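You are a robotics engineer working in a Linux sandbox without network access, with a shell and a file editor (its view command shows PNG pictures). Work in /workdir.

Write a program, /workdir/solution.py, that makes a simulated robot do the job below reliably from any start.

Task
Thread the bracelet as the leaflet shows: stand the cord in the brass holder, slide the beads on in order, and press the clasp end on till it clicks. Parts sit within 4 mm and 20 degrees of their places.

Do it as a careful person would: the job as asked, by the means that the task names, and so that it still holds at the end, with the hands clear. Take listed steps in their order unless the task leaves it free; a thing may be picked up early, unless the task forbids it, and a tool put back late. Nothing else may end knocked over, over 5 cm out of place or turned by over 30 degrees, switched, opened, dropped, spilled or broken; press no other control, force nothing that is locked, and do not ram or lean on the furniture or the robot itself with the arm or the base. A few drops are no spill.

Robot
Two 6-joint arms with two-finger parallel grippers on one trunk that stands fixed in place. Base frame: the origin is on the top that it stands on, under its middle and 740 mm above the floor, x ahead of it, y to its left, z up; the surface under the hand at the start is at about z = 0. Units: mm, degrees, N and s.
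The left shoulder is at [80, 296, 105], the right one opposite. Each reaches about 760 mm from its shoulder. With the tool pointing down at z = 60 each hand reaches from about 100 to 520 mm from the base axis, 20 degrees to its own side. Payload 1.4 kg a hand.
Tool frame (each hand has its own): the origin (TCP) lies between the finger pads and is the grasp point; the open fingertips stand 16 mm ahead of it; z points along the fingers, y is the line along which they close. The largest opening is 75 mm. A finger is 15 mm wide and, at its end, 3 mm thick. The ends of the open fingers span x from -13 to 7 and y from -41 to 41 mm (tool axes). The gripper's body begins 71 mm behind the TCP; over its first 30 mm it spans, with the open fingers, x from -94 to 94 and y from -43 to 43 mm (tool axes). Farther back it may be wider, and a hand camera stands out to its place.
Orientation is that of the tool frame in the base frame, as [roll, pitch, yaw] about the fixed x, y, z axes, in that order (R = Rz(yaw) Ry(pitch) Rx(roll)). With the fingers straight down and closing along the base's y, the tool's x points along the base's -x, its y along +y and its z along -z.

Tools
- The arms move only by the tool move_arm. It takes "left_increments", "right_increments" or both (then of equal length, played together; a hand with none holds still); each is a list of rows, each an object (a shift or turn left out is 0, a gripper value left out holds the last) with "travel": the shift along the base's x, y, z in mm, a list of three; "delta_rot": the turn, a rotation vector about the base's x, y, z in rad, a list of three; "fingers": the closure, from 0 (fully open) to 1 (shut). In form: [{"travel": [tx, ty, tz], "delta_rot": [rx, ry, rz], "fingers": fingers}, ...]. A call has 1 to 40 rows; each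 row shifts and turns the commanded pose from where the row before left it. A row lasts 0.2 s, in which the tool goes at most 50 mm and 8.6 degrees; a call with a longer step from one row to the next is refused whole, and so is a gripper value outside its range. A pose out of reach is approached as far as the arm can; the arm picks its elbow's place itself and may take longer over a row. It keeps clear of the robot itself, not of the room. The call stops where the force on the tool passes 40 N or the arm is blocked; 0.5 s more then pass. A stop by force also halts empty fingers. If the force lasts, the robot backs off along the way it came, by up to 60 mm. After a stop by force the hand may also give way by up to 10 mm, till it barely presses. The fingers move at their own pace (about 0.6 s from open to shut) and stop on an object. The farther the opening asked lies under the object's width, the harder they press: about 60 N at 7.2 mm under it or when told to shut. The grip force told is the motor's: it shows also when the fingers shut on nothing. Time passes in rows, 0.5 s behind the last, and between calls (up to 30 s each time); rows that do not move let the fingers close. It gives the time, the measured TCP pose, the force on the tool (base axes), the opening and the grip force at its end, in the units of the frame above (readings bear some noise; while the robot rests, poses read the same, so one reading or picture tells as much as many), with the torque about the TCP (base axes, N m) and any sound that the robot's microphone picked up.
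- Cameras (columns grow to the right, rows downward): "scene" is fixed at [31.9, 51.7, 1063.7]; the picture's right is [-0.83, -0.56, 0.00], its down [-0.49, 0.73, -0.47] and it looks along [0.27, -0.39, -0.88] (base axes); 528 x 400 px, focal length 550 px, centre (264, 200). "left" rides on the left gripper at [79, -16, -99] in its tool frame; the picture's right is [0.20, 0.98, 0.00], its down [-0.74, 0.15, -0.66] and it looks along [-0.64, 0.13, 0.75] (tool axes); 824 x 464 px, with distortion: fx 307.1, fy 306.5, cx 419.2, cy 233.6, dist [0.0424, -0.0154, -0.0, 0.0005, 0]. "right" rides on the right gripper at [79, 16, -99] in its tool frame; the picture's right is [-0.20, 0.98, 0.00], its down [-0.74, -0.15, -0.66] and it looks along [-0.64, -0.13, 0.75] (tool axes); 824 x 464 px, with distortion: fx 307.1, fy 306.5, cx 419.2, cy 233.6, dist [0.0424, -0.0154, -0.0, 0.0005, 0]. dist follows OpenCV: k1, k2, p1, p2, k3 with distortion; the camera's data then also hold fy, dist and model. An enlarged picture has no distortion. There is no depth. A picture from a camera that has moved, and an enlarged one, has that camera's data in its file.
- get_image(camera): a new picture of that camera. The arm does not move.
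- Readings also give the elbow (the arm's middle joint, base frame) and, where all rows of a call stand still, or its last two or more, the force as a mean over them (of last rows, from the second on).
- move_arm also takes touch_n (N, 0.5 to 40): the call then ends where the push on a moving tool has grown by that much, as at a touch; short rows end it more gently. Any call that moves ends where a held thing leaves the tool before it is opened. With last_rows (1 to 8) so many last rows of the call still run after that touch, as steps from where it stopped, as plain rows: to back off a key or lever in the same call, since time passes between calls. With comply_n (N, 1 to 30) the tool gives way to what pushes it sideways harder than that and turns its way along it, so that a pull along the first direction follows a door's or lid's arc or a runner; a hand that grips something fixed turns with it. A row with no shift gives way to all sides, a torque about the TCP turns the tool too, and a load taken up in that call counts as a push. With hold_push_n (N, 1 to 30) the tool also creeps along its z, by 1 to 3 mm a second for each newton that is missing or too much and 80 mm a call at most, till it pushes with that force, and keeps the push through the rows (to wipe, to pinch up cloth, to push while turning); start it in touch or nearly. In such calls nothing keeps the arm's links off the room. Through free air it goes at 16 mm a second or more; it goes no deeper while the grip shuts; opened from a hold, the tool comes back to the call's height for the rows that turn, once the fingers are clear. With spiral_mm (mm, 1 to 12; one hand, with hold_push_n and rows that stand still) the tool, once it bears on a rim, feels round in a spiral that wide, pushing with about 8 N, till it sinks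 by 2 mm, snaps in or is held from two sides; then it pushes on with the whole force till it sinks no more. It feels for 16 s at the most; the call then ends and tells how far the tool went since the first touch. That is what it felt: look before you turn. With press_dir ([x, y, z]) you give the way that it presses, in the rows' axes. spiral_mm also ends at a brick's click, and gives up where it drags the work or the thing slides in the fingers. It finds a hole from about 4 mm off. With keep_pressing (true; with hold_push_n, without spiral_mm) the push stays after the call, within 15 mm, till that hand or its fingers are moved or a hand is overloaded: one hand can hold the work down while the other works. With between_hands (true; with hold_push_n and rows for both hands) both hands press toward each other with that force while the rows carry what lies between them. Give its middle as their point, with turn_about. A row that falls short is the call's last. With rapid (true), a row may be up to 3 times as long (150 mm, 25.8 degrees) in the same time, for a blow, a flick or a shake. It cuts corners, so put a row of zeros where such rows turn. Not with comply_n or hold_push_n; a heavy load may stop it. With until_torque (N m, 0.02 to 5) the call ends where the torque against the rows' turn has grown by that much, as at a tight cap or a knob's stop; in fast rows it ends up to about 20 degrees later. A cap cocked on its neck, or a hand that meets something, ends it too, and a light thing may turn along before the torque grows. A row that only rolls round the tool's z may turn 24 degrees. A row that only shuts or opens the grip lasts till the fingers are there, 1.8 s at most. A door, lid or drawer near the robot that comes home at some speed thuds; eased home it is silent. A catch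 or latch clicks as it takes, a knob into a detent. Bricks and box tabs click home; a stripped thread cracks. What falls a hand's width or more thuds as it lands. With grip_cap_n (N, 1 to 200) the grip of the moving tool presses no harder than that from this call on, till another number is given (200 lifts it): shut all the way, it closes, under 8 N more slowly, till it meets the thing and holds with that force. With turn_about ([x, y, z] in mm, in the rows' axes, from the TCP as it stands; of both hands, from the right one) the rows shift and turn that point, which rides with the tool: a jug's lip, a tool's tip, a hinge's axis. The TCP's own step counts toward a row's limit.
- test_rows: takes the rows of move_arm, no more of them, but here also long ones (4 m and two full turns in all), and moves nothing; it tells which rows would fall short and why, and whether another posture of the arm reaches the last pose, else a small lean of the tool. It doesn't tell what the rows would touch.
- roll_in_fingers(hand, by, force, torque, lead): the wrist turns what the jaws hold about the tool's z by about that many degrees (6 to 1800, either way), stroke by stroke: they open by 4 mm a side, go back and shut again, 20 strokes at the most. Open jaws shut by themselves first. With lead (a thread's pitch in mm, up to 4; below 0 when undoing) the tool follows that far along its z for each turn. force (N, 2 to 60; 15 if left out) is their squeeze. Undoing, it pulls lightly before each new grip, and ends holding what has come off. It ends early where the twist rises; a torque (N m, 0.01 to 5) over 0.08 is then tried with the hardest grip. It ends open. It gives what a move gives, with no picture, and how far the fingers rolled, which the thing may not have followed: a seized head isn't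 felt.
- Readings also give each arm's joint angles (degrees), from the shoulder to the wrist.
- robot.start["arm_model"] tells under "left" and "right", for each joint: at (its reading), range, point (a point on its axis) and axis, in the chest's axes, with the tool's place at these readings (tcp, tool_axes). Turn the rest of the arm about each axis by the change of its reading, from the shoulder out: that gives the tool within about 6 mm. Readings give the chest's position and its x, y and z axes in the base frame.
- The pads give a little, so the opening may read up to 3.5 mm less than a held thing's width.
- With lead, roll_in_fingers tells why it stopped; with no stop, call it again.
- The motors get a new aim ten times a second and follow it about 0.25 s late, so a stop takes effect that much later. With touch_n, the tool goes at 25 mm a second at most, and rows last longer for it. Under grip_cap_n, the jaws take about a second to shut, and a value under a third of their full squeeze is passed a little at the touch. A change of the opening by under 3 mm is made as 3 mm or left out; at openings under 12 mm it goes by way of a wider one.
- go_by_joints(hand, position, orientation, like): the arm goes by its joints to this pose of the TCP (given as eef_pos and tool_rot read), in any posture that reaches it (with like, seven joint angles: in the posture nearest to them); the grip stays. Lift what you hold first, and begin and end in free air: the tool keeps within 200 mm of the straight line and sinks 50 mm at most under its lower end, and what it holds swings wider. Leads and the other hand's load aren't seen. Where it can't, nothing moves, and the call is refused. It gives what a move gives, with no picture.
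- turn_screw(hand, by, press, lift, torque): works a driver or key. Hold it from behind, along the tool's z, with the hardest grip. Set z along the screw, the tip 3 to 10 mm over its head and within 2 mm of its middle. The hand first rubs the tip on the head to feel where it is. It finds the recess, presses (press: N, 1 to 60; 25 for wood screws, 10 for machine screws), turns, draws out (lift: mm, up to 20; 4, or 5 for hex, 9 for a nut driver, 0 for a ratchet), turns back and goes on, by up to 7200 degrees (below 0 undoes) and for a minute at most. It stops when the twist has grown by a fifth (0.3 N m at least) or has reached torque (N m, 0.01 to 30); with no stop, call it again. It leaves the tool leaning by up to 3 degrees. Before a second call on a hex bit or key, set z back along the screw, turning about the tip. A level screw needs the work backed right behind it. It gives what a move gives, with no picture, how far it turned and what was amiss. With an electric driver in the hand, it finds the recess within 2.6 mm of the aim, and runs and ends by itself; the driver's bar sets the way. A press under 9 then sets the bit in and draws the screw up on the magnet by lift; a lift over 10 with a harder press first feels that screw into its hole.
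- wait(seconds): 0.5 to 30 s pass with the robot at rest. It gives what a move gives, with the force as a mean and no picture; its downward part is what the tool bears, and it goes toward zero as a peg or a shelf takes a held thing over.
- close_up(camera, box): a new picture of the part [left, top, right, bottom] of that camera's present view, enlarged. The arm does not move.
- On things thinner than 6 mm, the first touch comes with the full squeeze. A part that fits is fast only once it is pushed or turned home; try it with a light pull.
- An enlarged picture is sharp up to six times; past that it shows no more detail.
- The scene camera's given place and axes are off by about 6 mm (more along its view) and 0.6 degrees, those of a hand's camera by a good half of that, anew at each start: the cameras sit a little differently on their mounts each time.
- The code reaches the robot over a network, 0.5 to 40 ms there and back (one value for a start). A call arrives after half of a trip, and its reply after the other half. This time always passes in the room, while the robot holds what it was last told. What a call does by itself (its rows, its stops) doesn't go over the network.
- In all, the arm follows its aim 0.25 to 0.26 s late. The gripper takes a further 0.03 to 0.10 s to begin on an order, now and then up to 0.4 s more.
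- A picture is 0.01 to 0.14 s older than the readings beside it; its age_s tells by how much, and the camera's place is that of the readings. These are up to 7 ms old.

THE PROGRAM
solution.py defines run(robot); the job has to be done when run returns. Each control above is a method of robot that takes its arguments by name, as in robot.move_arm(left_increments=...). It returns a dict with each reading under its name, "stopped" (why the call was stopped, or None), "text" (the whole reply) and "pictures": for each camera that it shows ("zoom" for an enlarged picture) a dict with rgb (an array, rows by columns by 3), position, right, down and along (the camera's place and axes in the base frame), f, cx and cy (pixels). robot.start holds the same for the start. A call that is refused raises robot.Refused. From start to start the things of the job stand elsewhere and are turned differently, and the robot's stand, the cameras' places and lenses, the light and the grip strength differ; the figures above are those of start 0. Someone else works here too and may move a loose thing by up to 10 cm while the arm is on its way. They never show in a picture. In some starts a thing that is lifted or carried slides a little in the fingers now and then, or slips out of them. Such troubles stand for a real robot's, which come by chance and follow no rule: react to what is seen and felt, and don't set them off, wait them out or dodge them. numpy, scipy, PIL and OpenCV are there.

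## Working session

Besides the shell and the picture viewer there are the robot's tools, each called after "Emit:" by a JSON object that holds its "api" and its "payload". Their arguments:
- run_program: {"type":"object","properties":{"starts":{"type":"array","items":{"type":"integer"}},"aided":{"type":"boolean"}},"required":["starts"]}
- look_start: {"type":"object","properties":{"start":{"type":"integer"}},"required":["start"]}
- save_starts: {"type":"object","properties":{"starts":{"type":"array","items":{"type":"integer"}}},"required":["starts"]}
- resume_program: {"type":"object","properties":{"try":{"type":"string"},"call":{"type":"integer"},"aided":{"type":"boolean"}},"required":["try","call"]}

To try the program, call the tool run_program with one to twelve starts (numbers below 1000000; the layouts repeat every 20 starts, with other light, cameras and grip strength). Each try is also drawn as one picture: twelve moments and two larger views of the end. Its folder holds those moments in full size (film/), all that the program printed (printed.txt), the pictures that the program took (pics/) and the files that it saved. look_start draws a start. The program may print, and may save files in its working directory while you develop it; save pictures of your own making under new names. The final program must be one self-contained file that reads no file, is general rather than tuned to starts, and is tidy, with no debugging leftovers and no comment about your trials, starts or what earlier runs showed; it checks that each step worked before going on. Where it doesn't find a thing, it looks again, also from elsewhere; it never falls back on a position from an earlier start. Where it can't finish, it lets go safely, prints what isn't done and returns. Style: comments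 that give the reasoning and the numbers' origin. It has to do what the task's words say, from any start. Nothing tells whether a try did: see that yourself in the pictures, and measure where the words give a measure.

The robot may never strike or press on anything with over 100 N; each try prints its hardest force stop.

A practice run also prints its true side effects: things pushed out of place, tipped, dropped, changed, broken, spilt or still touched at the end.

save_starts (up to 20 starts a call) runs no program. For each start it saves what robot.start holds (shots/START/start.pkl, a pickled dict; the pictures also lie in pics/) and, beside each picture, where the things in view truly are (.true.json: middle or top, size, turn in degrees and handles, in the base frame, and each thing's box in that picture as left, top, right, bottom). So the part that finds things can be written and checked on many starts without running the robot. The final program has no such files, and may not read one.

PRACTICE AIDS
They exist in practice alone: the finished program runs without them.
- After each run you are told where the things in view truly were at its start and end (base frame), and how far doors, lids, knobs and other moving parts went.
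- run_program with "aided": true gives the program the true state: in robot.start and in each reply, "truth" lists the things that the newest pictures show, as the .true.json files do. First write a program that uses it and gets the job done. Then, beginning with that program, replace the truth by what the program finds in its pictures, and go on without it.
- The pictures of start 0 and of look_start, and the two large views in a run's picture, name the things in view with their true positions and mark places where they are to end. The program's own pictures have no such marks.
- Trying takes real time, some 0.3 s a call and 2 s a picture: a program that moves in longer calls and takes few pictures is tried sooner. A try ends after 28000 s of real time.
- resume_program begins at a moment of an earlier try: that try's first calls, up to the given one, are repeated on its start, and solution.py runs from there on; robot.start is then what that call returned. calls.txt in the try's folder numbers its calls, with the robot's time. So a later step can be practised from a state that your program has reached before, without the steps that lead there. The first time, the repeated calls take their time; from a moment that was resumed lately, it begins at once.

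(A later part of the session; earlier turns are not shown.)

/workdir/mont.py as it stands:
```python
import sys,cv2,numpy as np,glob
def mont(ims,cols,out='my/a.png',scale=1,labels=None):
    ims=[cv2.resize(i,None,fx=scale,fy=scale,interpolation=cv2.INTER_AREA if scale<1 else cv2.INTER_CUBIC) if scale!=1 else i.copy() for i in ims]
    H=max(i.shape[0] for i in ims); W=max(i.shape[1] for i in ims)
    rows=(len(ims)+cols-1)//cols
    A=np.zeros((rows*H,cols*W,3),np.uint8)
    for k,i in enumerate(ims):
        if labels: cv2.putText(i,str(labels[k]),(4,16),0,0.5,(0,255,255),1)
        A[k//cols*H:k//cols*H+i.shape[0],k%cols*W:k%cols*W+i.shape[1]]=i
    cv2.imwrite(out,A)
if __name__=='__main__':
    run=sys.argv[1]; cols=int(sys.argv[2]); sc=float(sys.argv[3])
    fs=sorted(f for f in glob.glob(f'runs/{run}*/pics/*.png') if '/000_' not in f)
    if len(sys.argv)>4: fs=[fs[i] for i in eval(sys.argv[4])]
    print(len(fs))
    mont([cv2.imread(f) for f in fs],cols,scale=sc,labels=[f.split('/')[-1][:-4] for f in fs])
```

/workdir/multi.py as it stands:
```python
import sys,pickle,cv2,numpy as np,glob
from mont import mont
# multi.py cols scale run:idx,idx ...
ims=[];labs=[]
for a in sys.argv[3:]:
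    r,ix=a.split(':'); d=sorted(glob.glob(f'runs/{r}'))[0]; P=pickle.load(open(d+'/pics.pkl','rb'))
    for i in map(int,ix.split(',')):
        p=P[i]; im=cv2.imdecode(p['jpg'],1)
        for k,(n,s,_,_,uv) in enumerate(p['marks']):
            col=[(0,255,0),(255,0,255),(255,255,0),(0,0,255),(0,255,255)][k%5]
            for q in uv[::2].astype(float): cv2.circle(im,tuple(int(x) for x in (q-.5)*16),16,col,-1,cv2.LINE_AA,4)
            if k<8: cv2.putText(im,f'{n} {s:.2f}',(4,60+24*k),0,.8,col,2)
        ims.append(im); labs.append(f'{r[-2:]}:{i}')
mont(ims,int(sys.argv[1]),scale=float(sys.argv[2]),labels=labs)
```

```bash
cd /workdir; sed 's/^ *//; s/  */ /g; s/\[ /[/g; s/ \]/]/g' runs/033_start78/trace.txt > my/t.txt; n=$(grep -n '^take_cord' my/t.txt | head -1 | cut -d: -f1); sed -n "$n,\$p" my/t.txt | grep -Ev '^go|^travel|^\?|^# .*(tray|bead|spacer|clasp|crystal)' | cut -c1-140 | head -36; python multi.py 4 0.45 '033_start78:8,9,10,11,12,13,14,15'
```

```text
take_cord()
.22 t42.8 n1 [0. 0. 0.] -> [226.9, -103.9, 170.6] F [-0.82, -1.36, -0.86] w 45.1 
cord_lean() = 15
.24 t45.2 n9 [70.7 38.2 -23.3] -> [297.7, -64.5, 146.6] F [-1.9, -2.1, -2.0] w 45.1 
~frame [1. 1.8 -0.] 4.2
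level_on(v8,BLOCK,<[379.7 -63.9 0.] y-89 t0.0>,60,16) = <[386. -86.8 0.] y-90 t0.0>
cord_lean() = 15
.26 t46.6 n4 [46.2 -22.4 -2.8] -> [344.5, -88.4, 143.5] F [-2.0, 0.4, -1.6] w 45.1 
~frame [1.2 1.5 -0.] 3.7
level_on(v9,BLOCK,<[386. -86.8 0.] y-90 t0.0>,20,16) = <[384.4 -88. 0.] y-90 t0.0>
cord_lean() = 15
.28 t47.9 n3 [37.9 0.2 1.1] -> [383.1, -86.6, 145.7] F [-3.0, -1.5, -0.6] w 45.1 
~frame [1.2 1.1 -0.] 3.3
level_on(v10,BLOCK,<[384.4 -88. 0.] y-90 t0.0>,10,0) = <[385.3 -89.1 0.] y-90 t0.0>
creep [-0. -2.4 -5.7] -> [2.4 1.6 -1.2] in 13 
.43 t63.2 n2 [0. 0. 0.] -> [380.4, -90.2, 139.9] F [-1.21, -0.63, 0.11] w 5.6 
level_on(v11,BLOCK,<[385.3 -89.1 0.] y-90 t0.0>,6,0) = None
.45 t64.3 n1 [0. 0. 0.] -> [380.5, -89.9, 140.4] F [-0.16, -0.15, 1.59] w 44.8 
.46 t65.6 n4 [-60. -0.2 0.] -> [320.4, -91.6, 139.2] F [1.8, 0.7, 1.7] w 44.8 
survey()
.47 t66.5 n1 [0. 0. 0.] -> [319.4, -91.9, 139.4] F [1.23, 1.25, 2.51] w 74.8 
.49 t68.7 n8 [-121. -93.3 30.6] -> [201.0, -184.8, 169.4] F [-0.5, 0.3, 0.9] w 74.8 
.52 t72.0 n13 [39.2 -115.1 0.5] -> [237.4, -299.7, 168.5] F [-0.3, -0.2, -0.5] w 74.8 
.55 t76.8 n21 [-115.7 168.9 1.5] -> [123.0, -131.5, 172.0] F [0.6, -0.8, 0.7] w 74.8 
.57 t85.1 n1 [0. 0. 0.] -> [122.7, -131.3, 172.0] F [-0.09, 0.01, 0.18] w 44.8 
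cord_lean() = 15
.59 t89.0 n17 [174.7 63.3 -22.3] -> [294.1, -69.2, 148.5] F [0.7, 1.0, -0.1] w 44.8 
~frame [1.1 2.2 -0.] 5.6
level_on(v15,BLOCK,<[379.6 -65. -0.] y-88 t0.0>,60,16) = <[381.4 -95.3 -0.] y-89 t0.0>
cord_lean() = 15
.61 t90.5 n4 [45.2 -26.7 -6.3] -> [340.0, -96.6, 144.2] F [-1.1, -0.7, -0.7] w 44.8 
~frame [1.3 1.5 -0.] 3.4
level_on(v16,BLOCK,<[381.4 -95.3 -0.] y-89 t0.0>,20,16) = <[380.5 -96.5 0.] y-89 t0.0>
cord_lean() = 15
.63 t91.7 n3 [38.7 0.3 0.6] -> [379.9, -95.5, 144.3] F [-1.4, -1.9, -0.6] w 44.8 
~frame [1.2 1.1 -0.] 3.1
```

View /workdir/my/a.png

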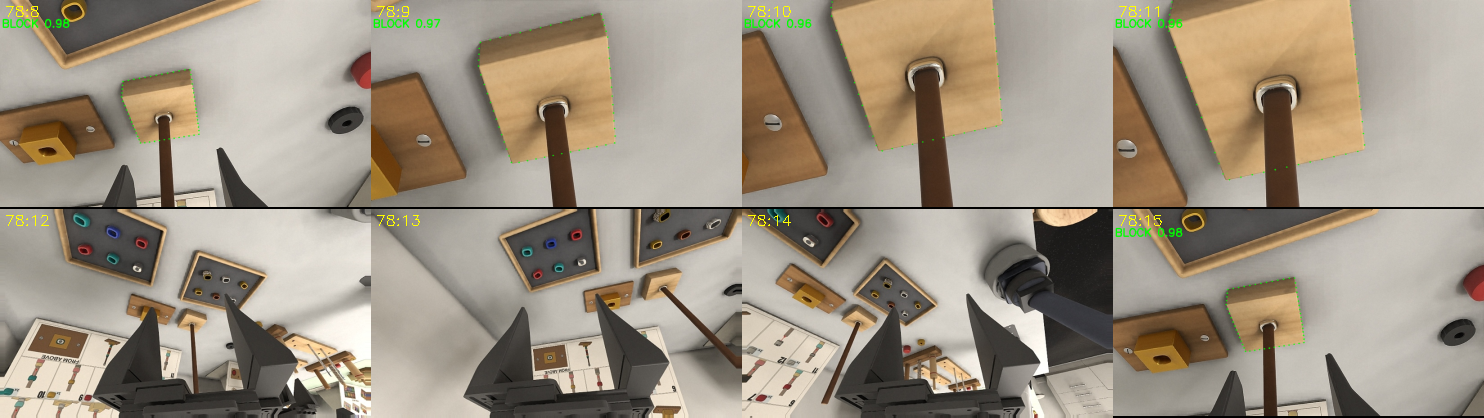

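```bash
cd /workdir; cat my/t.txt | head -120; ls runs/033_start78 | head; wc -l p*.py
```

```text
survey()
.1 t0.8 n1 [0. 0. 0.] -> [397.0, -296.4, 117.7] F [-0.02, -0.04, 0.3] w 75.0 
.3 t4.0 n13 [-157.2 -2.3 52.4] -> [240.1, -298.9, 170.3] F [1.7, 0.9, -0.2] w 75.0 
travel(<[240. -298.6 170.] y-180 t5.0>) = True
.7 t6.8 n11 [-32.5 101.9 -0.3] -> [207.8, -197.5, 169.9] F [0.3, 0.1, 0.4] w 75.0 
travel(<[207.4 -196.7 170.] y-145 t5.0>) = True
.11 t9.9 n12 [-86.1 66.9 0.2] -> [122.1, -131.8, 169.8] F [1.0, -0.4, -0.7] w 75.0 
travel(<[121.6 -130.8 170.] y-110 t5.0>) = True
fingertip_error((v1,v3,v5),(<[240. -299. 170.2] y-180 t4.9>,<[207.8 -198.3 169.7] y-145 t4.9>,<[122.5 -133.2 169.8] y-110 t5.1>)) = [-6.6 -6. 6.3]
scan([253.6 -309.1 0.])
.14 t18.2 n1 [0. 0. 0.] -> [122.1, -131.7, 169.9] F [-0.06, -0.28, -0.51] w 75.0 
.16 t23.2 n22 [87.7 -175.5 0.1] -> [209.9, -305.5, 170.7] F [0.2, 1.0, 0.3] w 75.0 
travel(<[209.8 -307. 170.] y177 t5.0>) = True
~frame [1.7 0.7 0.] 8.4
level_on(v6,TRAY,<[253.6 -309.1 0.] y-84 t0.0>,45) = <[258. -310. -0.] y-84 t0.0>
scan([249.9 -79. -0.])
.18 t30.9 n1 [0. 0. 0.] -> [209.8, -305.6, 170.6] F [0.41, 0.28, 0.44] w 75.0 
.20 t34.6 n16 [19.6 202.6 -0.7] -> [226.7, -104.0, 170.6] F [-1.1, -0.4, -0.3] w 75.0 
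travel(<[229.5 -102.7 178.4] y-131 t6.0>) = True
~frame [1.2 2. -0.] 5.5
level_on(v7,TRAY,<[249.9 -79. -0.] y-81 t0.0>,45) = <[254.7 -70.1 0.] y-81 t0.0>
stand_cord()
take_cord()
.22 t42.8 n1 [0. 0. 0.] -> [226.9, -103.9, 170.6] F [-0.82, -1.36, -0.86] w 45.1 
cord_lean() = 15
.24 t45.2 n9 [70.7 38.2 -23.3] -> [297.7, -64.5, 146.6] F [-1.9, -2.1, -2.0] w 45.1 
travel(<[297.4 -65.5 152.7] y-179 t15.0>) = True
~frame [1. 1.8 -0.] 4.2
level_on(v8,BLOCK,<[379.7 -63.9 0.] y-89 t0.0>,60,16) = <[386. -86.8 0.] y-90 t0.0>
cord_lean() = 15
.26 t46.6 n4 [46.2 -22.4 -2.8] -> [344.5, -88.4, 143.5] F [-2.0, 0.4, -1.6] w 45.1 
go(<[343.7 -86.9 147.7] y-180 t15.0>) = None
~frame [1.2 1.5 -0.] 3.7
level_on(v9,BLOCK,<[386. -86.8 0.] y-90 t0.0>,20,16) = <[384.4 -88. 0.] y-90 t0.0>
cord_lean() = 15
.28 t47.9 n3 [37.9 0.2 1.1] -> [383.1, -86.6, 145.7] F [-3.0, -1.5, -0.6] w 45.1 
go(<[382. -88.1 147.7] y-180 t15.0>) = None
~frame [1.2 1.1 -0.] 3.3
level_on(v10,BLOCK,<[384.4 -88. 0.] y-90 t0.0>,10,0) = <[385.3 -89.1 0.] y-90 t0.0>
creep [-0. -2.4 -5.7] -> [2.4 1.6 -1.2] in 13 
.43 t63.2 n2 [0. 0. 0.] -> [380.4, -90.2, 139.9] F [-1.21, -0.63, 0.11] w 5.6 
level_on(v11,BLOCK,<[385.3 -89.1 0.] y-90 t0.0>,6,0) = None
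.45 t64.3 n1 [0. 0. 0.] -> [380.5, -89.9, 140.4] F [-0.16, -0.15, 1.59] w 44.8 
.46 t65.6 n4 [-60. -0.2 0.] -> [320.4, -91.6, 139.2] F [1.8, 0.7, 1.7] w 44.8 
survey()
.47 t66.5 n1 [0. 0. 0.] -> [319.4, -91.9, 139.4] F [1.23, 1.25, 2.51] w 74.8 
.49 t68.7 n8 [-121. -93.3 30.6] -> [201.0, -184.8, 169.4] F [-0.5, 0.3, 0.9] w 74.8 
travel(<[198.5 -184.9 173.3] y-140 t5.2>) = True
.52 t72.0 n13 [39.2 -115.1 0.5] -> [237.4, -299.7, 168.5] F [-0.3, -0.2, -0.5] w 74.8 
travel(<[240. -299.9 173.3] y180 t4.1>) = True
.55 t76.8 n21 [-115.7 168.9 1.5] -> [123.0, -131.5, 172.0] F [0.6, -0.8, 0.7] w 74.8 
travel(<[121.6 -130.8 173.3] y-110 t6.0>) = True
.57 t85.1 n1 [0. 0. 0.] -> [122.7, -131.3, 172.0] F [-0.09, 0.01, 0.18] w 44.8 
cord_lean() = 15
.59 t89.0 n17 [174.7 63.3 -22.3] -> [294.1, -69.2, 148.5] F [0.7, 1.0, -0.1] w 44.8 
travel(<[297.3 -67.8 152.7] y-178 t15.0>) = True
~frame [1.1 2.2 -0.] 5.6
level_on(v15,BLOCK,<[379.6 -65. -0.] y-88 t0.0>,60,16) = <[381.4 -95.3 -0.] y-89 t0.0>
cord_lean() = 15
.61 t90.5 n4 [45.2 -26.7 -6.3] -> [340.0, -96.6, 144.2] F [-1.1, -0.7, -0.7] w 44.8 
go(<[339.1 -96.1 147.7] y-179 t15.0>) = None
~frame [1.3 1.5 -0.] 3.4
level_on(v16,BLOCK,<[381.4 -95.3 -0.] y-89 t0.0>,20,16) = <[380.5 -96.5 0.] y-89 t0.0>
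cord_lean() = 15
.63 t91.7 n3 [38.7 0.3 0.6] -> [379.9, -95.5, 144.3] F [-1.4, -1.9, -0.6] w 44.8 
go(<[378.2 -96.5 147.7] y-179 t15.0>) = None
~frame [1.2 1.1 -0.] 3.1
level_on(v17,BLOCK,<[380.5 -96.5 0.] y-89 t0.0>,10,0) = <[381.4 -97.3 0.] y-89 t0.0>
creep [-0.6 -1.8 -4.5] -> [2.4 1.6 -1.1] in 15 
.80 t108.9 n2 [0. 0. 0.] -> [377.3, -97.5, 139.9] F [-0.54, -0.21, 0.59] w 5.9 
~frame [1.4 0.8 -0.] 3.4
level_on(v18,BLOCK,<[381.4 -97.3 0.] y-89 t0.0>,6,0) = <[381.6 -101.7 -0.] y-90 t0.0>
.82 t110.2 n1 [0. 0. 0.] -> [377.8, -97.4, 140.6] F [0.29, 0.56, 3.03] w 44.8 
.83 t111.5 n4 [-60. -1. 0.] -> [317.5, -98.8, 139.6] F [0.7, -0.1, 1.9] w 44.8 
survey()
.84 t112.4 n1 [0. 0. 0.] -> [316.9, -99.6, 139.2] F [0.13, -0.28, 1.62] w 75.0 
.86 t114.6 n8 [-116.9 -87.5 30.8] -> [201.1, -187.9, 169.0] F [-0.1, 0.2, 0.5] w 75.0 
travel(<[199.9 -186.6 173.4] y-141 t5.4>) = True
.89 t117.9 n13 [39.1 -112.2 0.8] -> [238.3, -300.0, 169.3] F [0.0, 0.2, -0.2] w 75.0 
travel(<[240. -299.9 173.4] y180 t4.4>) = True
.92 t122.7 n21 [-116.5 169.2 0.9] -> [123.3, -130.8, 169.8] F [0.4, -0.4, -0.1] w 75.0 
travel(<[121.6 -130.8 173.4] y-110 t6.1>) = True
.94 t132.6 n1 [0. 0. 0.] -> [122.7, -130.4, 169.9] F [0.69, 0.2, 0.3] w 45.1 
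cord_lean() = 15
.96 t136.6 n17 [173. 59.2 -20.6] -> [294.6, -70.8, 150.0] F [2.0, 2.1, 1.7] w 45.1 
travel(<[295.7 -71.6 152.7] y-178 t15.0>) = True
~frame [0.8 2. -0.] 4.9
level_on(v22,BLOCK,<[378. -69.4 0.] y-88 t0.0>,60,16) = <[379.5 -100.3 -0.] y-90 t0.0>
cord_lean() = 15
.98 t138.0 n4 [42.5 -29.7 -7.1] -> [338.2, -101.7, 143.3] F [-0.1, 0.4, 0.1] w 45.1 
go(<[337.2 -100.7 147.7] y-180 t15.0>) = None
~frame [1.2 1.5 -0.] 3.6
level_on(v23,BLOCK,<[379.5 -100.3 -0.] y-90 t0.0>,20,16) = <[378.3 -101.1 0.] y-90 t0.0>
cord_lean() = 15
.100 t139.2 n3 [38.1 0.7 1.3] -> [375.0, -100.4, 142.7] F [-4.6, -2.7, -2.1] w 45.1 
go(<[375.9 -101.1 147.7] y-180 t15.0>) = None
~frame [1.3 1. -0.] 4.2
level_on(v24,BLOCK,<[378.3 -101.1 0.] y-90 t0.0>,10,0) = <[379.1 -100.7 -0.] y-90 t0.0>
creep [1.9 -0.5 -3.5] -> [2.3 1.9 -2.2] in 11 
.113 t152.7 n2 [0. 0. 0.] -> [374.4, -101.3, 139.8] F [-0.47, -0.1, 0.14] w 5.9 
~frame [1.3 0.7 -0.] 3.3
level_on(v25,BLOCK,<[379.1 -100.7 -0.] y-90 t0.0>,6,0) = <[379.6 -106.4 0.] y-90 t0.0>
.115 t153.9 n1 [0. 0. 0.] -> [374.6, -101.6, 139.8] F [0.35, 0.47, 0.81] w 45.1 
.116 t155.3 n4 [-60. -0.4 0.] -> [315.5, -103.9, 139.1] F [1.3, 0.8, 0.6] w 45.1 
survey()
.117 t156.2 n1 [0. 0. 0.] -> [315.2, -104.4, 138.9] F [-0.39, -0.54, -0.33] w 75.0 
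.119 t158.4 n8 [-114.3 -83.9 31.2] -> [202.1, -186.1, 169.3] F [1.0, 0.4, -0.5] w 75.0 
travel(<[200.9 -187.8 173.3] y-142 t5.5>) = True
.122 t161.6 n13 [37.8 -114. 0.9] -> [236.4, -300.6, 172.6] F [1.6, 0.3, 1.7] w 75.0 
travel(<[240. -299.9 173.3] y180 t4.5>) = True
.125 t166.7 n22 [-114.8 169.7 -2.4] -> [122.7, -131.4, 170.1] F [0.4, -0.1, -0.3] w 75.0 
travel(<[121.6 -130.8 173.3] y-110 t6.1>) = True
.127 t175.6 n1 [0. 0. 0.] -> [122.7, -131.3, 170.2] F [0.17, 0.12, -0.14] w 45.1 
cord_lean() = 15
.129 t179.6 n17 [172. 54. -21.] -> [292.4, -77.6, 148.7] F [-1.0, -1.0, -1.3] w 45.1 
travel(<[294.9 -76.9 152.7] y-178 t15.0>) = True
~frame [1.3 1.9 -0.] 5.5
level_on(v29,BLOCK,<[377.2 -74.7 0.] y-88 t0.0>,60,16) = <[378.9 -104.3 -0.] y-90 t0.0>
cord_lean() = 15
.131 t181.0 n4 [44.4 -26.6 -6.1] -> [337.9, -105.4, 143.5] F [-0.4, -0.3, -1.4] w 45.1 
calls.txt
film
film.png
pics
pics.pkl
printed.txt
solution.py
trace.txt
  285 p1.py
   31 p1b.py
   59 p1c.py
  308 p2.py
  778 p3.py
   11 pa1.py
   25 pa2.py
   11 pa3.py
   16 press.py
 1524 total
```

```bash
cd /workdir; cat p3.py
```

```text
# The job

def distinct(finds, apart):
    """The finds (merit, pose, ...), best first, less those that lie close to a better one."""
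    kept = []
    for find in sorted(finds, key=lambda find: -find[0]):
        if all(np.linalg.norm(find[1].p - other[1].p) > apart for other in kept):
            kept.append(find)
    return kept


def flat_things(view, shape, swing):
    """Where on the bench a wooden shape may stand, turned up to swing degrees from crosswise.

    Returns (merit, pose); a merit is 2 for an outline that is there in full and 1 for half of it."""
    wood = view.woody()
    top, rough = wood.overhead(np.array([320, -200, 10]), 480, 3), []
    for x, y in itertools.product((190, 330, 470), range(-500, 201, 140)):
        poses = [Pose((x, y, 0), turn_z(yaw - 90)) for yaw in range(-swing, swing + 1, 7)]
        rough += top.search(shape, poses, 75)[:1]
    found = []
    for score, pose in distinct(rough, 40)[:4]:
        pose, share = wood.fit(shape, pose, 8, 5, (8, 6, 4, 3, 2, 2))
        found.append((score + share, Pose(pose.p * [1, 1, 0], aligned(pose.R, Z))))
    return [find for find in found if find[0] > 1.15]


def locate(view, shape, guess, reach, swing):
    """The pose of a wooden shape within reach (mm) and swing (degrees) of the guess, or None.

    A part of the outline cannot tell how the shape is tilted; with no swing, only its place is sought."""
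    # A tray's inner and outer edges lie 7 mm apart, and differ only in which side the wood is on.
    is_tray = shape is TRAY
    wood = view.woody(signed=is_tray)
    top = wood.overhead(guess.p + 10 * Z, 110 + reach, 2 if swing else 0.7)
    poses = [Pose(guess.p, turn_z(yaw) @ guess.R) for yaw in range(-swing, swing + 1, 4)]
    for score, pose in top.search(shape, poses, reach)[:1]:
        if is_tray:
            pose = wood.coarse(pose.p, 1.5).fit(shape, pose, 10, 5, (16, 16, 12, 12, 8, 6))[0]
        pose, share = wood.match(shape, pose, *((10, 5) if swing else (3, 0.4)), 1)
        in_view = view.shows(view.project(pose(shape.outline(pose.inv()(view.pose.p))[0]))).mean()
        if (score > 0.25 and share > (0.75 if is_tray else 0.6) and in_view > (0.55 if swing else 0.15)
                and pose.R[2, 2] > 0.985):
            # Grey edges are the sharper ones, except among a tray's many rims.
            return pose if is_tray else view.fit(shape, pose, 2.5, 2 if swing else 0.4, (3, 2, 2))[0]
    return None


def fingertip_error(views, hand_poses):
    """How far the camera sits from its given place (tool axes), told by the open fingertips.

    The dark fingers keep their place while the background changes, so the brightest of several
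    pictures shows them against something light."""
    eye, rays = (hand_poses[0].inv() @ views[0].pose).p, []
    steps = np.arange(10, -10, -0.05)
    for side in (-1, 1):
        tip = np.array([7, side * 39.2, 16])
        patch = tip + steps[:, None, None] * unit(np.cross(Y, tip - eye)) + steps[None, :, None] * Y
        red = np.max([view.sample(view.project(pose(patch)))[..., 0] for view, pose in zip(views, hand_poses)], 0)
        dark, light = np.percentile(red, (4, 70))
        _, labels, stats, _ = cv2.connectedComponentsWithStats((red < 0.55 * dark + 0.45 * light).astype('u1'))
        finger = 1 + stats[1:, cv2.CC_STAT_AREA].argmax()
        row = stats[finger, cv2.CC_STAT_TOP]
        ray = patch[row, int(np.flatnonzero(labels[row + 20] == finger).mean())] - eye
        rays.append(ray / np.hypot(ray[0], ray[2]))
    distance = 78.4 / (rays[1][1] - rays[0][1])
    return np.array([7, 0, 16]) - distance * (rays[0] + rays[1]) / 2 - eye


def extent(kind, R, direction):
    """A bead's size along a direction."""
    return 2 * abs(direction @ R) @ KINDS[kind][0].half


def named_like(kind, R, like):
    """Of the turns under which a bead looks the same, the one nearest to like. The clasp end has a top."""
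    flips = ((1, 1, 1), (-1, -1, 1), (1, -1, -1), (-1, 1, -1))[:2 if kind == 'clasp' else 4]
    return min((R * flip for flip in flips), key=lambda S: angle_between(S, like))


def capped_end_ahead(view, pose):
    """The pose of a clasp end that lies on its side, turned so that its groove, 2 to 5 mm from
    the open end, is where the picture shows it."""
    along = np.arange(-6, 6.1, 0.25)
    across = np.cross(pose.R[:, 2], Z) * np.array([-2, 0, 2])[:, None, None]
    back = pose(along[:, None] * Z) + across + extent('clasp', pose.R, Z) / 2 * Z
    slope = abs(np.diff(view.sample(view.project(back)).sum(2))).sum(0)
    return pose if slope[:16].sum() > slope[-16:].sum() else Pose(pose.p, turn_z(180) @ pose.R)


def bead_grip(kind, bead, heading, lean):
    """The tool's pose for a bead: the fingertips' near corner just behind and below its middle."""
    R = axes_for(heading, lean)
    below = min(extent(kind, bead.R, Z) / 2 - 1.5, 5.5)
    corner = bead.p - polar(heading, 2.5 + max(0, LEAN - lean) / 13) - below * Z
    lowest = min(0, (R @ [-11.7, 0, 0])[2])
    return Pose(corner - lowest * Z - R @ [7, 0, 16], R)


def pinched(kind, held):
    """The pads centre a bead and turn it square to themselves."""
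    for_threading = axes_for(0, LEAN).T @ turn_z(-90)
    return Pose(held.p * [1, 0, 1], named_like(kind, aligned(held.R, Y), for_threading))


def opening_for(kind, held):
    """The fingers' opening to come down round a bead: 5 mm to spare on each side."""
    return extent(kind, aligned(held.R, Y), Y) + 10


def finger_ends(opening):
    """Points (tool axes) on the last 12 mm of the open fingers."""
    sideways = [side * (opening / 2 + thickness) for side in (-1, 1) for thickness in (0, 3)]
    return list(itertools.product((-5, 1, 7), sideways, (4, 16)))


def upright_lean(held):
    """The tool's lean at which the held thing stands upright."""
    return np.degrees(np.arctan2(-held.R[0, 2], -held.R[2, 2]))


def fit_for_threading(held):
    """Whether the tool could bring the bead, held so, over the cord's tip."""
    return held.R[1, 0] < -0.9 and LEAN - 4 < upright_lean(held) < 45


def cord_grip(place, lean):
    """The lowest grip that keeps the gripper's body 12 mm or more over the cord's top."""
    R = axes_for(bearing(place.R[:, 1]), lean)
    return Pose(place.p + (146 - 0.8 * lean) * Z - R @ CORD_GRIP, R)


def hanging(foot):
    """The pose, in the tool's frame, of a cord that runs from that foot up through the pads."""
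    up = unit(CORD_GRIP - foot)
    across = unit(np.cross(up, -Y))
    return Pose(foot, np.array([np.cross(across, up), across, up]).T)


class Aim:
    """How far ahead of a hole (mm) to aim. One camera tells depth only to about a millimetre,
    but errs much alike from look to look; so each hit and each miss teaches something."""

    OFFSETS = np.arange(-4, 4.1, 0.2)

    def __init__(self, play, expected):
        self.play, self.belief = play, np.exp(-0.5 * ((self.OFFSETS - expected) / 1.3) ** 2)

    def chance(self, offset):
        return 0.03 + 0.9 / (1 + ((self.OFFSETS - offset) / self.play) ** 4)

    def best(self):
        return max(self.OFFSETS, key=lambda offset: self.belief @ self.chance(offset))

    def learn(self, offset, hit):
        self.belief *= self.chance(offset) if hit else 1 - self.chance(offset)
        if hit:
            # The next bead will sit a little differently in the fingers.
            self.belief = gaussian_filter1d(self.belief, 3)
        self.belief /= self.belief.sum()


class Job:
    def __init__(self, robot):
        self.hand = Hand(robot)
        self.white = np.ones(3)
        self.holder = self.block = self.tip = None
        self.trays, self.beads = [], []
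        self.loose = [*ORDER, 'blue', 'copper']  # the beads that are not on the cord
        self.last_seen = {}  # by kind: where a bead was before it went missing
        self.missed = set()  # the kinds that are looked for on their sides as well as upright
        self.refuted = []  # the places where a close look did not bear out a find
        self.stack = HOLDER_FLOOR + FOOT_HEIGHT  # where the next bead will come to rest
        self.load = None  # the kind of the bead last taken up, and its pose in the tool's frame
        self.tip_looks = 0
        # Against the light leaflet the dark cord looks a little thinner, and so farther, than it is.
        self.aim = Aim(1.3, -1.0)

    # Finding things

    def take_stock(self):
        self.survey()
        for tray in self.trays:
            self.scan(tray.p)

    def survey(self):
        """Swings round close to the base; finds holder, trays and block, and checks the camera."""
        hand, views, tips, poses = self.hand, [], [], []
        hand.open(75)
        first = hand.joints[0]
        for azimuth in [first] + [a for a in (0, 35, 70) if abs(a - first) > 15]:
            if hand.travel(hand.lookout(azimuth)):
                views.append(hand.look())
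                if hand.mount is hand.given_mount:
                    tips.append(hand.look(hand.pose([7, 0, 16]), 65))
                    poses.append(hand.pose)
        if tips:
            error = fingertip_error(tips, poses)
            hand.mount = hand.mount.moved(error * (np.linalg.norm(error) < 12))
            # Most of what is seen is the grey bench, which gives the camera's colour cast.
            pixels = np.vstack([view.smooth[::4, ::4].reshape(-1, 3) for view in views])
            pixels = pixels[(pixels.sum(1) > 250) & (pixels.max(1) < 250)]
            self.white = np.median(pixels / pixels.mean(1, keepdims=True), 0)
        # A finger may hide a thing from all of those places.
        for azimuth, radius, lean in ((17, 200, 15), (52, 200, 15), (-15, 150, -5), (52, 150, -5)):
            if self.read_layout(views):
                return
            if hand.travel(hand.lookout(azimuth, radius, lean)):
                views.append(hand.look())
        if not self.read_layout(views):
            raise GiveUp('holder, cord and both trays were not all found')

    def read_layout(self, views):
        def best(shape, swing, apart, not_near=()):
            finds = distinct([find for view in views for find in flat_things(view, shape, swing)], apart)
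            return [pose for _, pose in finds if all(np.linalg.norm(pose.p - other.p) > 75 for other in not_near)]

        self.trays = best(TRAY, 91, 100)[:2]
        if self.tip:
            return len(self.trays) == 2
        holders = best(HOLDER, 21, 60, self.trays)[:1]
        # Seen from afar, the holder's brass and a tray's corner both look much like the block.
        blocks = best(BLOCK, 49, 40, self.trays + holders)[:1]
        if holders:
            self.note_holder(holders[0])
        if blocks:
            self.block, self.hand.cord = blocks[0], blocks[0].p
        return len(self.trays) == 2 and holders and blocks

    def note_holder(self, holder):
        # The bench stands about square to the robot: up to 6 degrees of a skew are the wrist's error.
        skew = bearing(holder.R[:, 1])
        self.holder, self.hand.bench = holder, Pose(holder.p, turn_z(skew - np.clip(skew, -6, 6) - 90))

    def level_on(self, view, shape, guess, reach, swing=8):
        """Finds a flat thing again and levels the frame, and the view, on it; returns its pose or None."""
        seen = locate(view, shape, guess, reach, swing)
        if seen is not None:
            seen = self.hand.level(seen)
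            view.pose = self.hand.pose @ self.hand.mount
        return seen

    def level_near(self, view, point):
        """Levels on the tray at that point, if there is one. What was noted in it moves along
        with its new pose; returns that move."""
        for i in np.argsort([np.linalg.norm(tray.p - point) for tray in self.trays]):
            tray = self.trays[i]
            seen = self.level_on(view, TRAY, tray, 45) if np.linalg.norm(tray.p - point) < 130 else None
            if seen is not None:
                self.trays[i], move = seen, seen @ tray.inv()
                self.beads = [(merit, move @ pose if np.linalg.norm(pose.p - tray.p) < 95 else pose, kind)
                              for merit, pose, kind in self.beads]
                return move
        return Pose()

    def ground(self, points, beads=()):
        """The height of what is known to be under each point: bench, tray, holder, block or bead."""
        things = [(tray, half, top) for tray in self.trays for half, top in (((78, 59), 14), ((71, 52), 4))]
        things += [(self.holder, (55, 35), 8), (self.holder, (20, 17), HOLDER_TOP), (self.block, (30, 30), 22)]
        things += [(Pose(pose.p, turn_z(bearing(pose.R[:, 0]))), (10, 8.5), 2 * pose.p[2]) for _, pose, _ in beads]
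        heights = np.zeros(np.shape(points)[:-1])
        for thing, half, top in things:
            heights = np.where((abs(thing.inv()(points)[..., :2]) < half).all(-1), top, heights)
        return heights

    def kind_of(self, view, shape, pose):
        """The kind of bead that has this shape and the colour seen inside it, or None."""
        hue, saturation = view.colour(shape, pose, self.white)
        for kind, (its_shape, its_hue, (least, most)) in KINDS.items():
            if its_shape is shape and least <= saturation <= most and (
                    its_hue is None or abs((hue - its_hue + 180) % 360 - 180) < 11):
                return kind
        return None

    def beads_at(self, view, spot, reach, least=LEAST_MERIT, likely=RESTS[0]):
        """The beads that rest within reach (mm) of a spot of felt or bench, as (merit, pose, kind)."""
        top, finds = view.overhead(spot + 7 * Z, reach + 25, 0.5), []
        for shape in dict.fromkeys(KINDS[kind][0] for kind in self.loose):
            has_top = shape is KINDS['clasp'][0]
            may_lie = any(KINDS[kind][0] is shape for kind in self.missed)
            for rest in RESTS[:3 + has_top if may_lie else 1]:
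                middle, pointing = spot + abs(rest[2]) @ shape.half * Z, has_top and abs(rest[2, 2]) < 0.5
                poses = [Pose(middle, turn_z(yaw) @ rest) for yaw in range(0, 360 if pointing else 180, 15)]
                for score, guess in top.search(shape, poses, reach, textured=True)[:2]:
                    kind = score > 0.5 and self.kind_of(view, shape, guess)
                    # Ribs and studs may lead a wide fit astray, so a narrow one is tried too.
                    for reaches in [(6, 4, 3, 2), (3, 3, 2)] * bool(kind):
                        pose, share = view.match(shape, guess, (4, 4, 3), (1.5, 1.5, 10), 0.3, reaches=reaches)
                        scores = view.coarse(pose.p, 0.35).search(shape, [pose], 0, textured=True)
                        doubt = 0.1 * (abs(rest[2]) @ abs(likely[2]) < 0.5) + abs(pose.p[2] - middle[2]) / 100
                        pose = Pose(pose.p, aligned(pose.R, Z))
                        finds += [(1.5 * score + 0.5 * share - doubt,
                                   capped_end_ahead(view, pose) if pointing else pose, kind) for score, _ in scores]
        return [find for find in distinct(finds, 12) if find[0] > least]
< truncated lines 297-491 >
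            raise GiveUp('the tip of the cord is out of reach')
        holder = self.level_on(hand.look(self.holder.p + 15 * Z, 110), HOLDER, self.holder, 30)
        if holder is None:
            raise GiveUp('the holder is not seen from above')
        self.holder, self.tip = holder, holder.moved((HOLDER_FLOOR + CORD_LENGTH) * Z)
        self.high_frame, self.station = (hand.tilt, hand.rise), hand.pose
        if not self.see_tip(hand.look(self.tip.p - 8 * Z, 50), 12, 25):
            raise GiveUp('the cord does not stand in the holder')

    def see_tip(self, view, reach, length):
        """Measures the cord's tip by its top length (mm); returns whether it was seen."""
        def keep(points):
            return points[:, 2] > self.tip.p[2] - length

        for score, pose in view.coarse(self.tip.p, 0.4).search(TIP, [self.tip], reach, keep):
            pose, share = view.match(TIP, pose, 4, 1, 0.2, keep)
            if score + share > 1.1:
                # Across the picture each look is exact; along the ray it is averaged with earlier ones.
                self.tip_looks = min(self.tip_looks + 1, 5)
                ray = unit(pose.p - view.pose.p)
                place = pose.p - ray * ((pose.p - self.tip.p) @ ray) * (1 - 1 / self.tip_looks)
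                self.tip = Pose(place, self.tip.R)
                return True
        return False

    # The beads

    def grips(self, kind, bead):
        """The tool's poses that could take a bead, best first.

        Best is the grip for threading. Near the wall, the arm's own base or another bead, or for
        one that has fallen over, there are only makeshift ones, and it has to be set down again."""
        ways = []
        for across, askew, lean in itertools.product([*bead.R.T[:2], *-bead.R.T[:2]], (0, 15, -15),
                                                     (LEAN, 15, 3, -10, -25, *LEANS)):
            if abs(across[2]) < 0.5:
                grip = bead_grip(kind, bead, bearing(across) + 90 + askew, lean)
                held, room = pinched(kind, grip.inv() @ bead), self.hand.room(grip, grip.moved(50 * Z))
                left_tilted = abs(upright_lean(held) - np.clip(upright_lean(held), *LEANS))
                twist = abs((bearing(grip.R[:, 1]) - bearing(bead.p - self.hand.model.base) + 90) % 360 - 180)
                fingers = grip(finger_ends(opening_for(kind, held)))
                crowded = np.mean(self.ground(fingers, self.beads) > np.maximum(fingers[:, 2], bead.p[2]))
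                cost = (10 * (not fit_for_threading(held)) + 4 * (askew != 0) + abs(lean - LEAN) / 15
                        + twist / 30 + left_tilted / 2 + 2 * max(0, 22 - room) + 200 * crowded)
                ways += [(cost, grip)] * int(room > 3)
        return [grip for _, grip in sorted(ways, key=lambda way: way[0])]

    def over(self, grip):
        """The pose 50 mm over a grip; and the grip itself with 3 mm to spare, which has to be in reach too."""
        inward = unit((self.hand.model.base - grip.p) * [1, 1, 0])
        return grip.moved(50 * Z), [grip.moved(3 * inward - Z)]

    def see_again(self, kind, bead, reach):
        """A close look for a bead within reach (mm) of where it was seen; its pose or None."""
        view, spot = self.hand.look(bead.p, 20 + 2 * reach), bead.p - extent(kind, bead.R, Z) / 2 * Z
        # Its depth may be some mm off, but it rests on the bench or on felt.
        spot[2] = np.clip(spot[2], -4, 12)
        # Known to be there, it may be fainter than a new find.
        finds = [find for rise in (0, -4, 4) for find in self.beads_at(view, spot + rise * Z, reach, 1.3, bead.R)]
        for _, pose, seen in distinct(finds, 12):
            if seen == kind:
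                # Which way a fallen clasp end points was told better from straight above.
                turns = [named_like(kind, R, bead.R) for R in (pose.R, turn_z(180) @ pose.R)]
                return Pose(pose.p, min(turns, key=lambda R: angle_between(R, bead.R)))
        return None

    def pick(self, kind):
        """Takes up a bead of that kind; returns its pose in the tool's frame."""
        hand, bead = self.hand, self.find(kind)
        failed, hidden = [], False
        for _ in range(12):
            grips = self.grips(kind, bead)
            grips.sort(key=lambda grip: sum(angle_between(grip.R, R) < 23 for R in failed))
            grip = next((grip for grip in grips if hand.travel(*self.over(grip))), None)
            if grip is None:
                raise GiveUp(f'the {kind} bead is out of reach')
            held = grip.inv() @ bead
            opening = opening_for(kind, held)
            hand.open(opening)
            expected = self.level_near(hand.look(), bead.p) @ bead
            bead = self.see_again(kind, expected, 25)
            if bead is None:
                self.refuted.append(expected.p)
                self.look_round(kind, expected.p)
                bead, failed, hidden = self.find(kind), [], False
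                continue
            moved = angle_between(bead.R, expected.R) > 15 or np.linalg.norm(bead.p - expected.p) > 12
            if moved or hand.route(*self.over(bead @ held.inv())) is None:
                continue
            hand.go(bead.moved(14 * Z) @ held.inv(), pace=12)
            for reach in (8, 5):
                seen = self.see_again(kind, bead, reach)
                if seen is not None and angle_between(seen.R, bead.R) < 15:
                    bead = seen
                elif not hidden:
                    # It has been moved; or, if the next look from above still shows it, a wall or
                    # a neighbour hides it from close by, and that look has to do.
                    hidden = True
                    break
                if not hand.creep(held.p, bead.p, 1):
                    failed.append(grip.R)
                    break
            else:
                hand.close(18)
                # The pads give by about 1 mm. The width also tells on which side a fallen bead lies.
                for quarter in (0, 90):
                    held = pinched(kind, hand.pose.inv() @ bead @ Pose(R=turn_z(quarter)))
                    if abs(extent(kind, held.R, Y) - 1 - hand.width) < 2:
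                        hand.holding, self.load = hand.width, (kind, held)
                        hand.move(55 * Z, pace=15)
                        return held
                hand.open(opening)
                failed.append(grip.R)
            hand.lift_clear()
        raise GiveUp(f'the {kind} bead could not be gripped')

    def free_places(self):
        """Bare places on the bench, nearest first, at an easy distance from the arm's base."""
        patch = np.array(list(itertools.product(range(-30, 31, 6), range(-30, 31, 6), [0])))
        places = [self.holder((right, behind, 0)) for right in range(-220, 301, 20) for behind in range(-200, 81, 20)]
        places = [place for place in places if 235 < np.linalg.norm(place - self.hand.model.base) < 440
                  and not self.ground(place + patch, self.beads).any()]
        return sorted(places, key=lambda place: np.linalg.norm(place - self.hand.pose.p))

    def set_down(self, kind, held):
        """Stands the held bead on the bench, where it can then be taken in the grip for threading.

        One that had fallen over is left with a tilt of some 17 degrees, from which it rights itself."""
        hand = self.hand
        short = turn(Y * np.radians(upright_lean(held) - np.clip(upright_lean(held), *LEANS)))
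        for place, twist in itertools.product(self.free_places(), (0, -35, 35, -60, 60)):
            heading = bearing(place - hand.model.base) + twist
            bead = Pose(place + KINDS[kind][0].half[2] * Z, turn_z(heading - 90))
            if hand.room(bead_grip(kind, bead, heading, LEAN)) < 28:
                continue
            for flip in (0, 180):
                R = bead.R @ turn_z(flip) @ held.R.T @ short
                tool = Pose(bead.p - R @ held.p, R)
                if hand.room(tool.moved(8 * Z)) > 18 and hand.travel(*self.over(tool)):
                    self.level_near(hand.look(), place)
                    hand.go(tool.moved(16 * Z), pace=12)
                    hand.lower(35)
                    self.beads.insert(0, (2, Pose(hand.pose(held.p), bead.R), kind))
                    hand.open(hand.width + 12)
                    hand.move(55 * Z)
                    return
        raise GiveUp(f'there is no room to set the {kind} bead down')

    def to_station(self):
        """Goes behind the cord's tip, and takes up the frame that was levelled there.

        The bead stays low for as long as it can, so that it does not bounce far if it is lost."""
        self.hand.tilt, self.hand.rise = self.high_frame
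        self.hand.travel(self.station.moved(-15 * self.tip.R[:, 1] - 135 * Z))
        if not self.hand.travel(self.station):
            raise GiveUp('there is no clear way to the tip of the cord')

    def onto_cord(self, kind, held):
        """Brings the held bead over the tip and down onto it; False if it has to be gripped anew."""
        hand, shape = self.hand, KINDS[kind][0]
        ahead = self.tip.R[:, 1]

        def above_tip(gap):
            return self.tip.moved((gap + shape.half[2]) * Z) @ held.inv()

        self.to_station()
        hand.heard = ''
        for _ in range(6):
            hand.go(above_tip(15))
            for gap, next_gap in ((15, 7), (7, 0.5)):
                view = hand.look(self.tip.p + (gap / 2 + shape.half[2] - 7) * Z, gap + 2 * shape.half[2] + 20)
                held = self.in_hand(view, shape, held)
                self.load = kind, held
                if not (fit_for_threading(held) and self.see_tip(view, 10, 14)):
                    break
                mouth = held(-shape.half[2] * Z)
                hand.creep(mouth, self.tip.p + next_gap * Z + self.aim.best() * ahead, 0.5 + next_gap / 20)
            else:
                offset = (hand.pose(mouth) - self.tip.p) @ ahead
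                hand.lower(hand.pose(mouth)[2] - self.tip.p[2] + 8)
                on = hand.pose(mouth)[2] < self.tip.p[2] - 4
                self.aim.learn(offset, on)
                if on:
                    return True
            hand.move(8 * Z)
            if not fit_for_threading(held):
                break
        hand.move(-45 * ahead)
        return False

    def back_off(self):
        """Opens the fingers and draws them back from round the cord."""
        self.hand.open(50)
        self.hand.move(-50 * self.tip.R[:, 1])
        self.hand.go(self.station)

    def see_shaft(self, view):
        """Finds the cord sideways by its brown, 17 to 57 mm under the tip, where it stays bare to
        the end. Returns how far off it is; the wrist's play alone may account for 7 mm."""
        offsets = np.arange(-20, 20.1, 0.5)[:, None] * self.tip.R[:, 0]
        band = self.tip.p - np.arange(17, 58, 4)[:, None, None] * Z + offsets
        brown = np.median(view.woody().sample(view.project(band))[..., 0], 0)
        return offsets[gaussian_filter1d(brown, 7).argmax()]

    def bare_down_to(self):
        """Seen from the station: the height down to which the shaft is bare."""
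        view = self.hand.look((self.holder.p + self.tip.p) / 2 + 20 * Z, 220)
        heights = np.arange(self.tip.p[2] - 4, HOLDER_TOP, -0.5)
        up = (self.tip.p + self.see_shaft(view) - self.holder.p) / self.tip.p[2]
        face = self.holder.p + heights[:, None] * up - 2.9 * self.tip.R[:, 1]
        colours = np.log(view.sample(view.project(face)[None])[0] + 10)
        shaft = np.median(colours[abs(heights - 172) < 20], 0)
        covered = gaussian_filter1d(np.linalg.norm(colours - shaft, axis=1), 2) > 0.45
        return heights[covered.argmax()]

    def is_on(self, kind):
        if kind == 'clasp':
            return self.bare_down_to() > self.tip.p[2] - 8
        return self.bare_down_to() > self.stack + KINDS[kind][0].half[2]

    def thread(self, kind):
        """Slides a bead of that kind onto the cord; one that is lost on the way is sought and taken again."""
        hand = self.hand
        for _ in range(10):
            try:
                held = self.pick(kind)
                if not (fit_for_threading(held) and self.onto_cord(kind, held)):
                    self.set_down(*self.load)
                    continue
                # The clasp end stays on the tip; a bead is led down a little, and slides on by itself.
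                hand.lower(0 if kind == 'clasp' else 25)
            except Slipped:
                pass
            place = hand.pose.p
            if np.linalg.norm(place - self.tip.p) < 60:
                self.back_off()
                if self.is_on(kind):
                    self.stack += 2 * KINDS[kind][0].half[2]
                    self.loose.remove(kind)
                    return
            self.missed.add(kind)
            self.look_round(kind, place)
        raise GiveUp(f'the {kind} bead could not be threaded')

    def close_clasp(self):
        """Grips the clasp end, which has settled on the tip with its middle level with it, and presses it home."""
        hand = self.hand
        grip = bead_grip('clasp', self.tip, bearing(self.tip.R[:, 1]), LEAN)
        middle = grip.inv()(self.tip.p)
        hand.go(grip.moved(8 * Z), pace=12)
        hand.creep(middle, self.tip.p + self.see_shaft(hand.look(self.tip.p - 30 * Z, 80)), 1)
        snapped = self.press(middle)
        self.back_off()
        if not (snapped and self.is_on('clasp')):
            raise GiveUp('the clasp end did not click on')

    def withdraw(self):
        """Sets down whatever is still held, and draws the hand back from the work."""
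        hand = self.hand
        if hand.holding and self.load:
            with contextlib.suppress(GiveUp):
                self.set_down(*self.load)
        if hand.holding:
            # The cord, which stands on its own foot, or a bead that has no better place.
            hand.lower(hand.pose.p[2])
            hand.open(hand.width + 20)
            hand.move(55 * Z if self.load else 80 * unit(hand.pose.R[:, 0] * [1, 1, 0]))
        hand.lift_clear()
        hand.travel(hand.lookout(hand.joints[0]))


def run(robot):
    job = Job(robot)
    steps = [('find the parts', job.take_stock), ('stand the cord in the holder', job.stand_cord)]
    steps += [(f'put on the {kind}', lambda kind=kind: job.thread(kind)) for kind in ORDER]
    steps += [('press the clasp end home', job.close_clasp)]
    try:
        while steps:
            steps[0][1]()
            steps.pop(0)
        print('The bracelet is threaded and its clasp end has clicked.')
    except Exception as reason:  # whatever it was, the hand must still let go and draw back
        print(f'Stopped: {reason}. Not done:', '; '.join(name for name, _ in steps))
    try:
        job.withdraw()
    except Exception as reason:
        print(f'The hand is not drawn back: {reason}.')
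```

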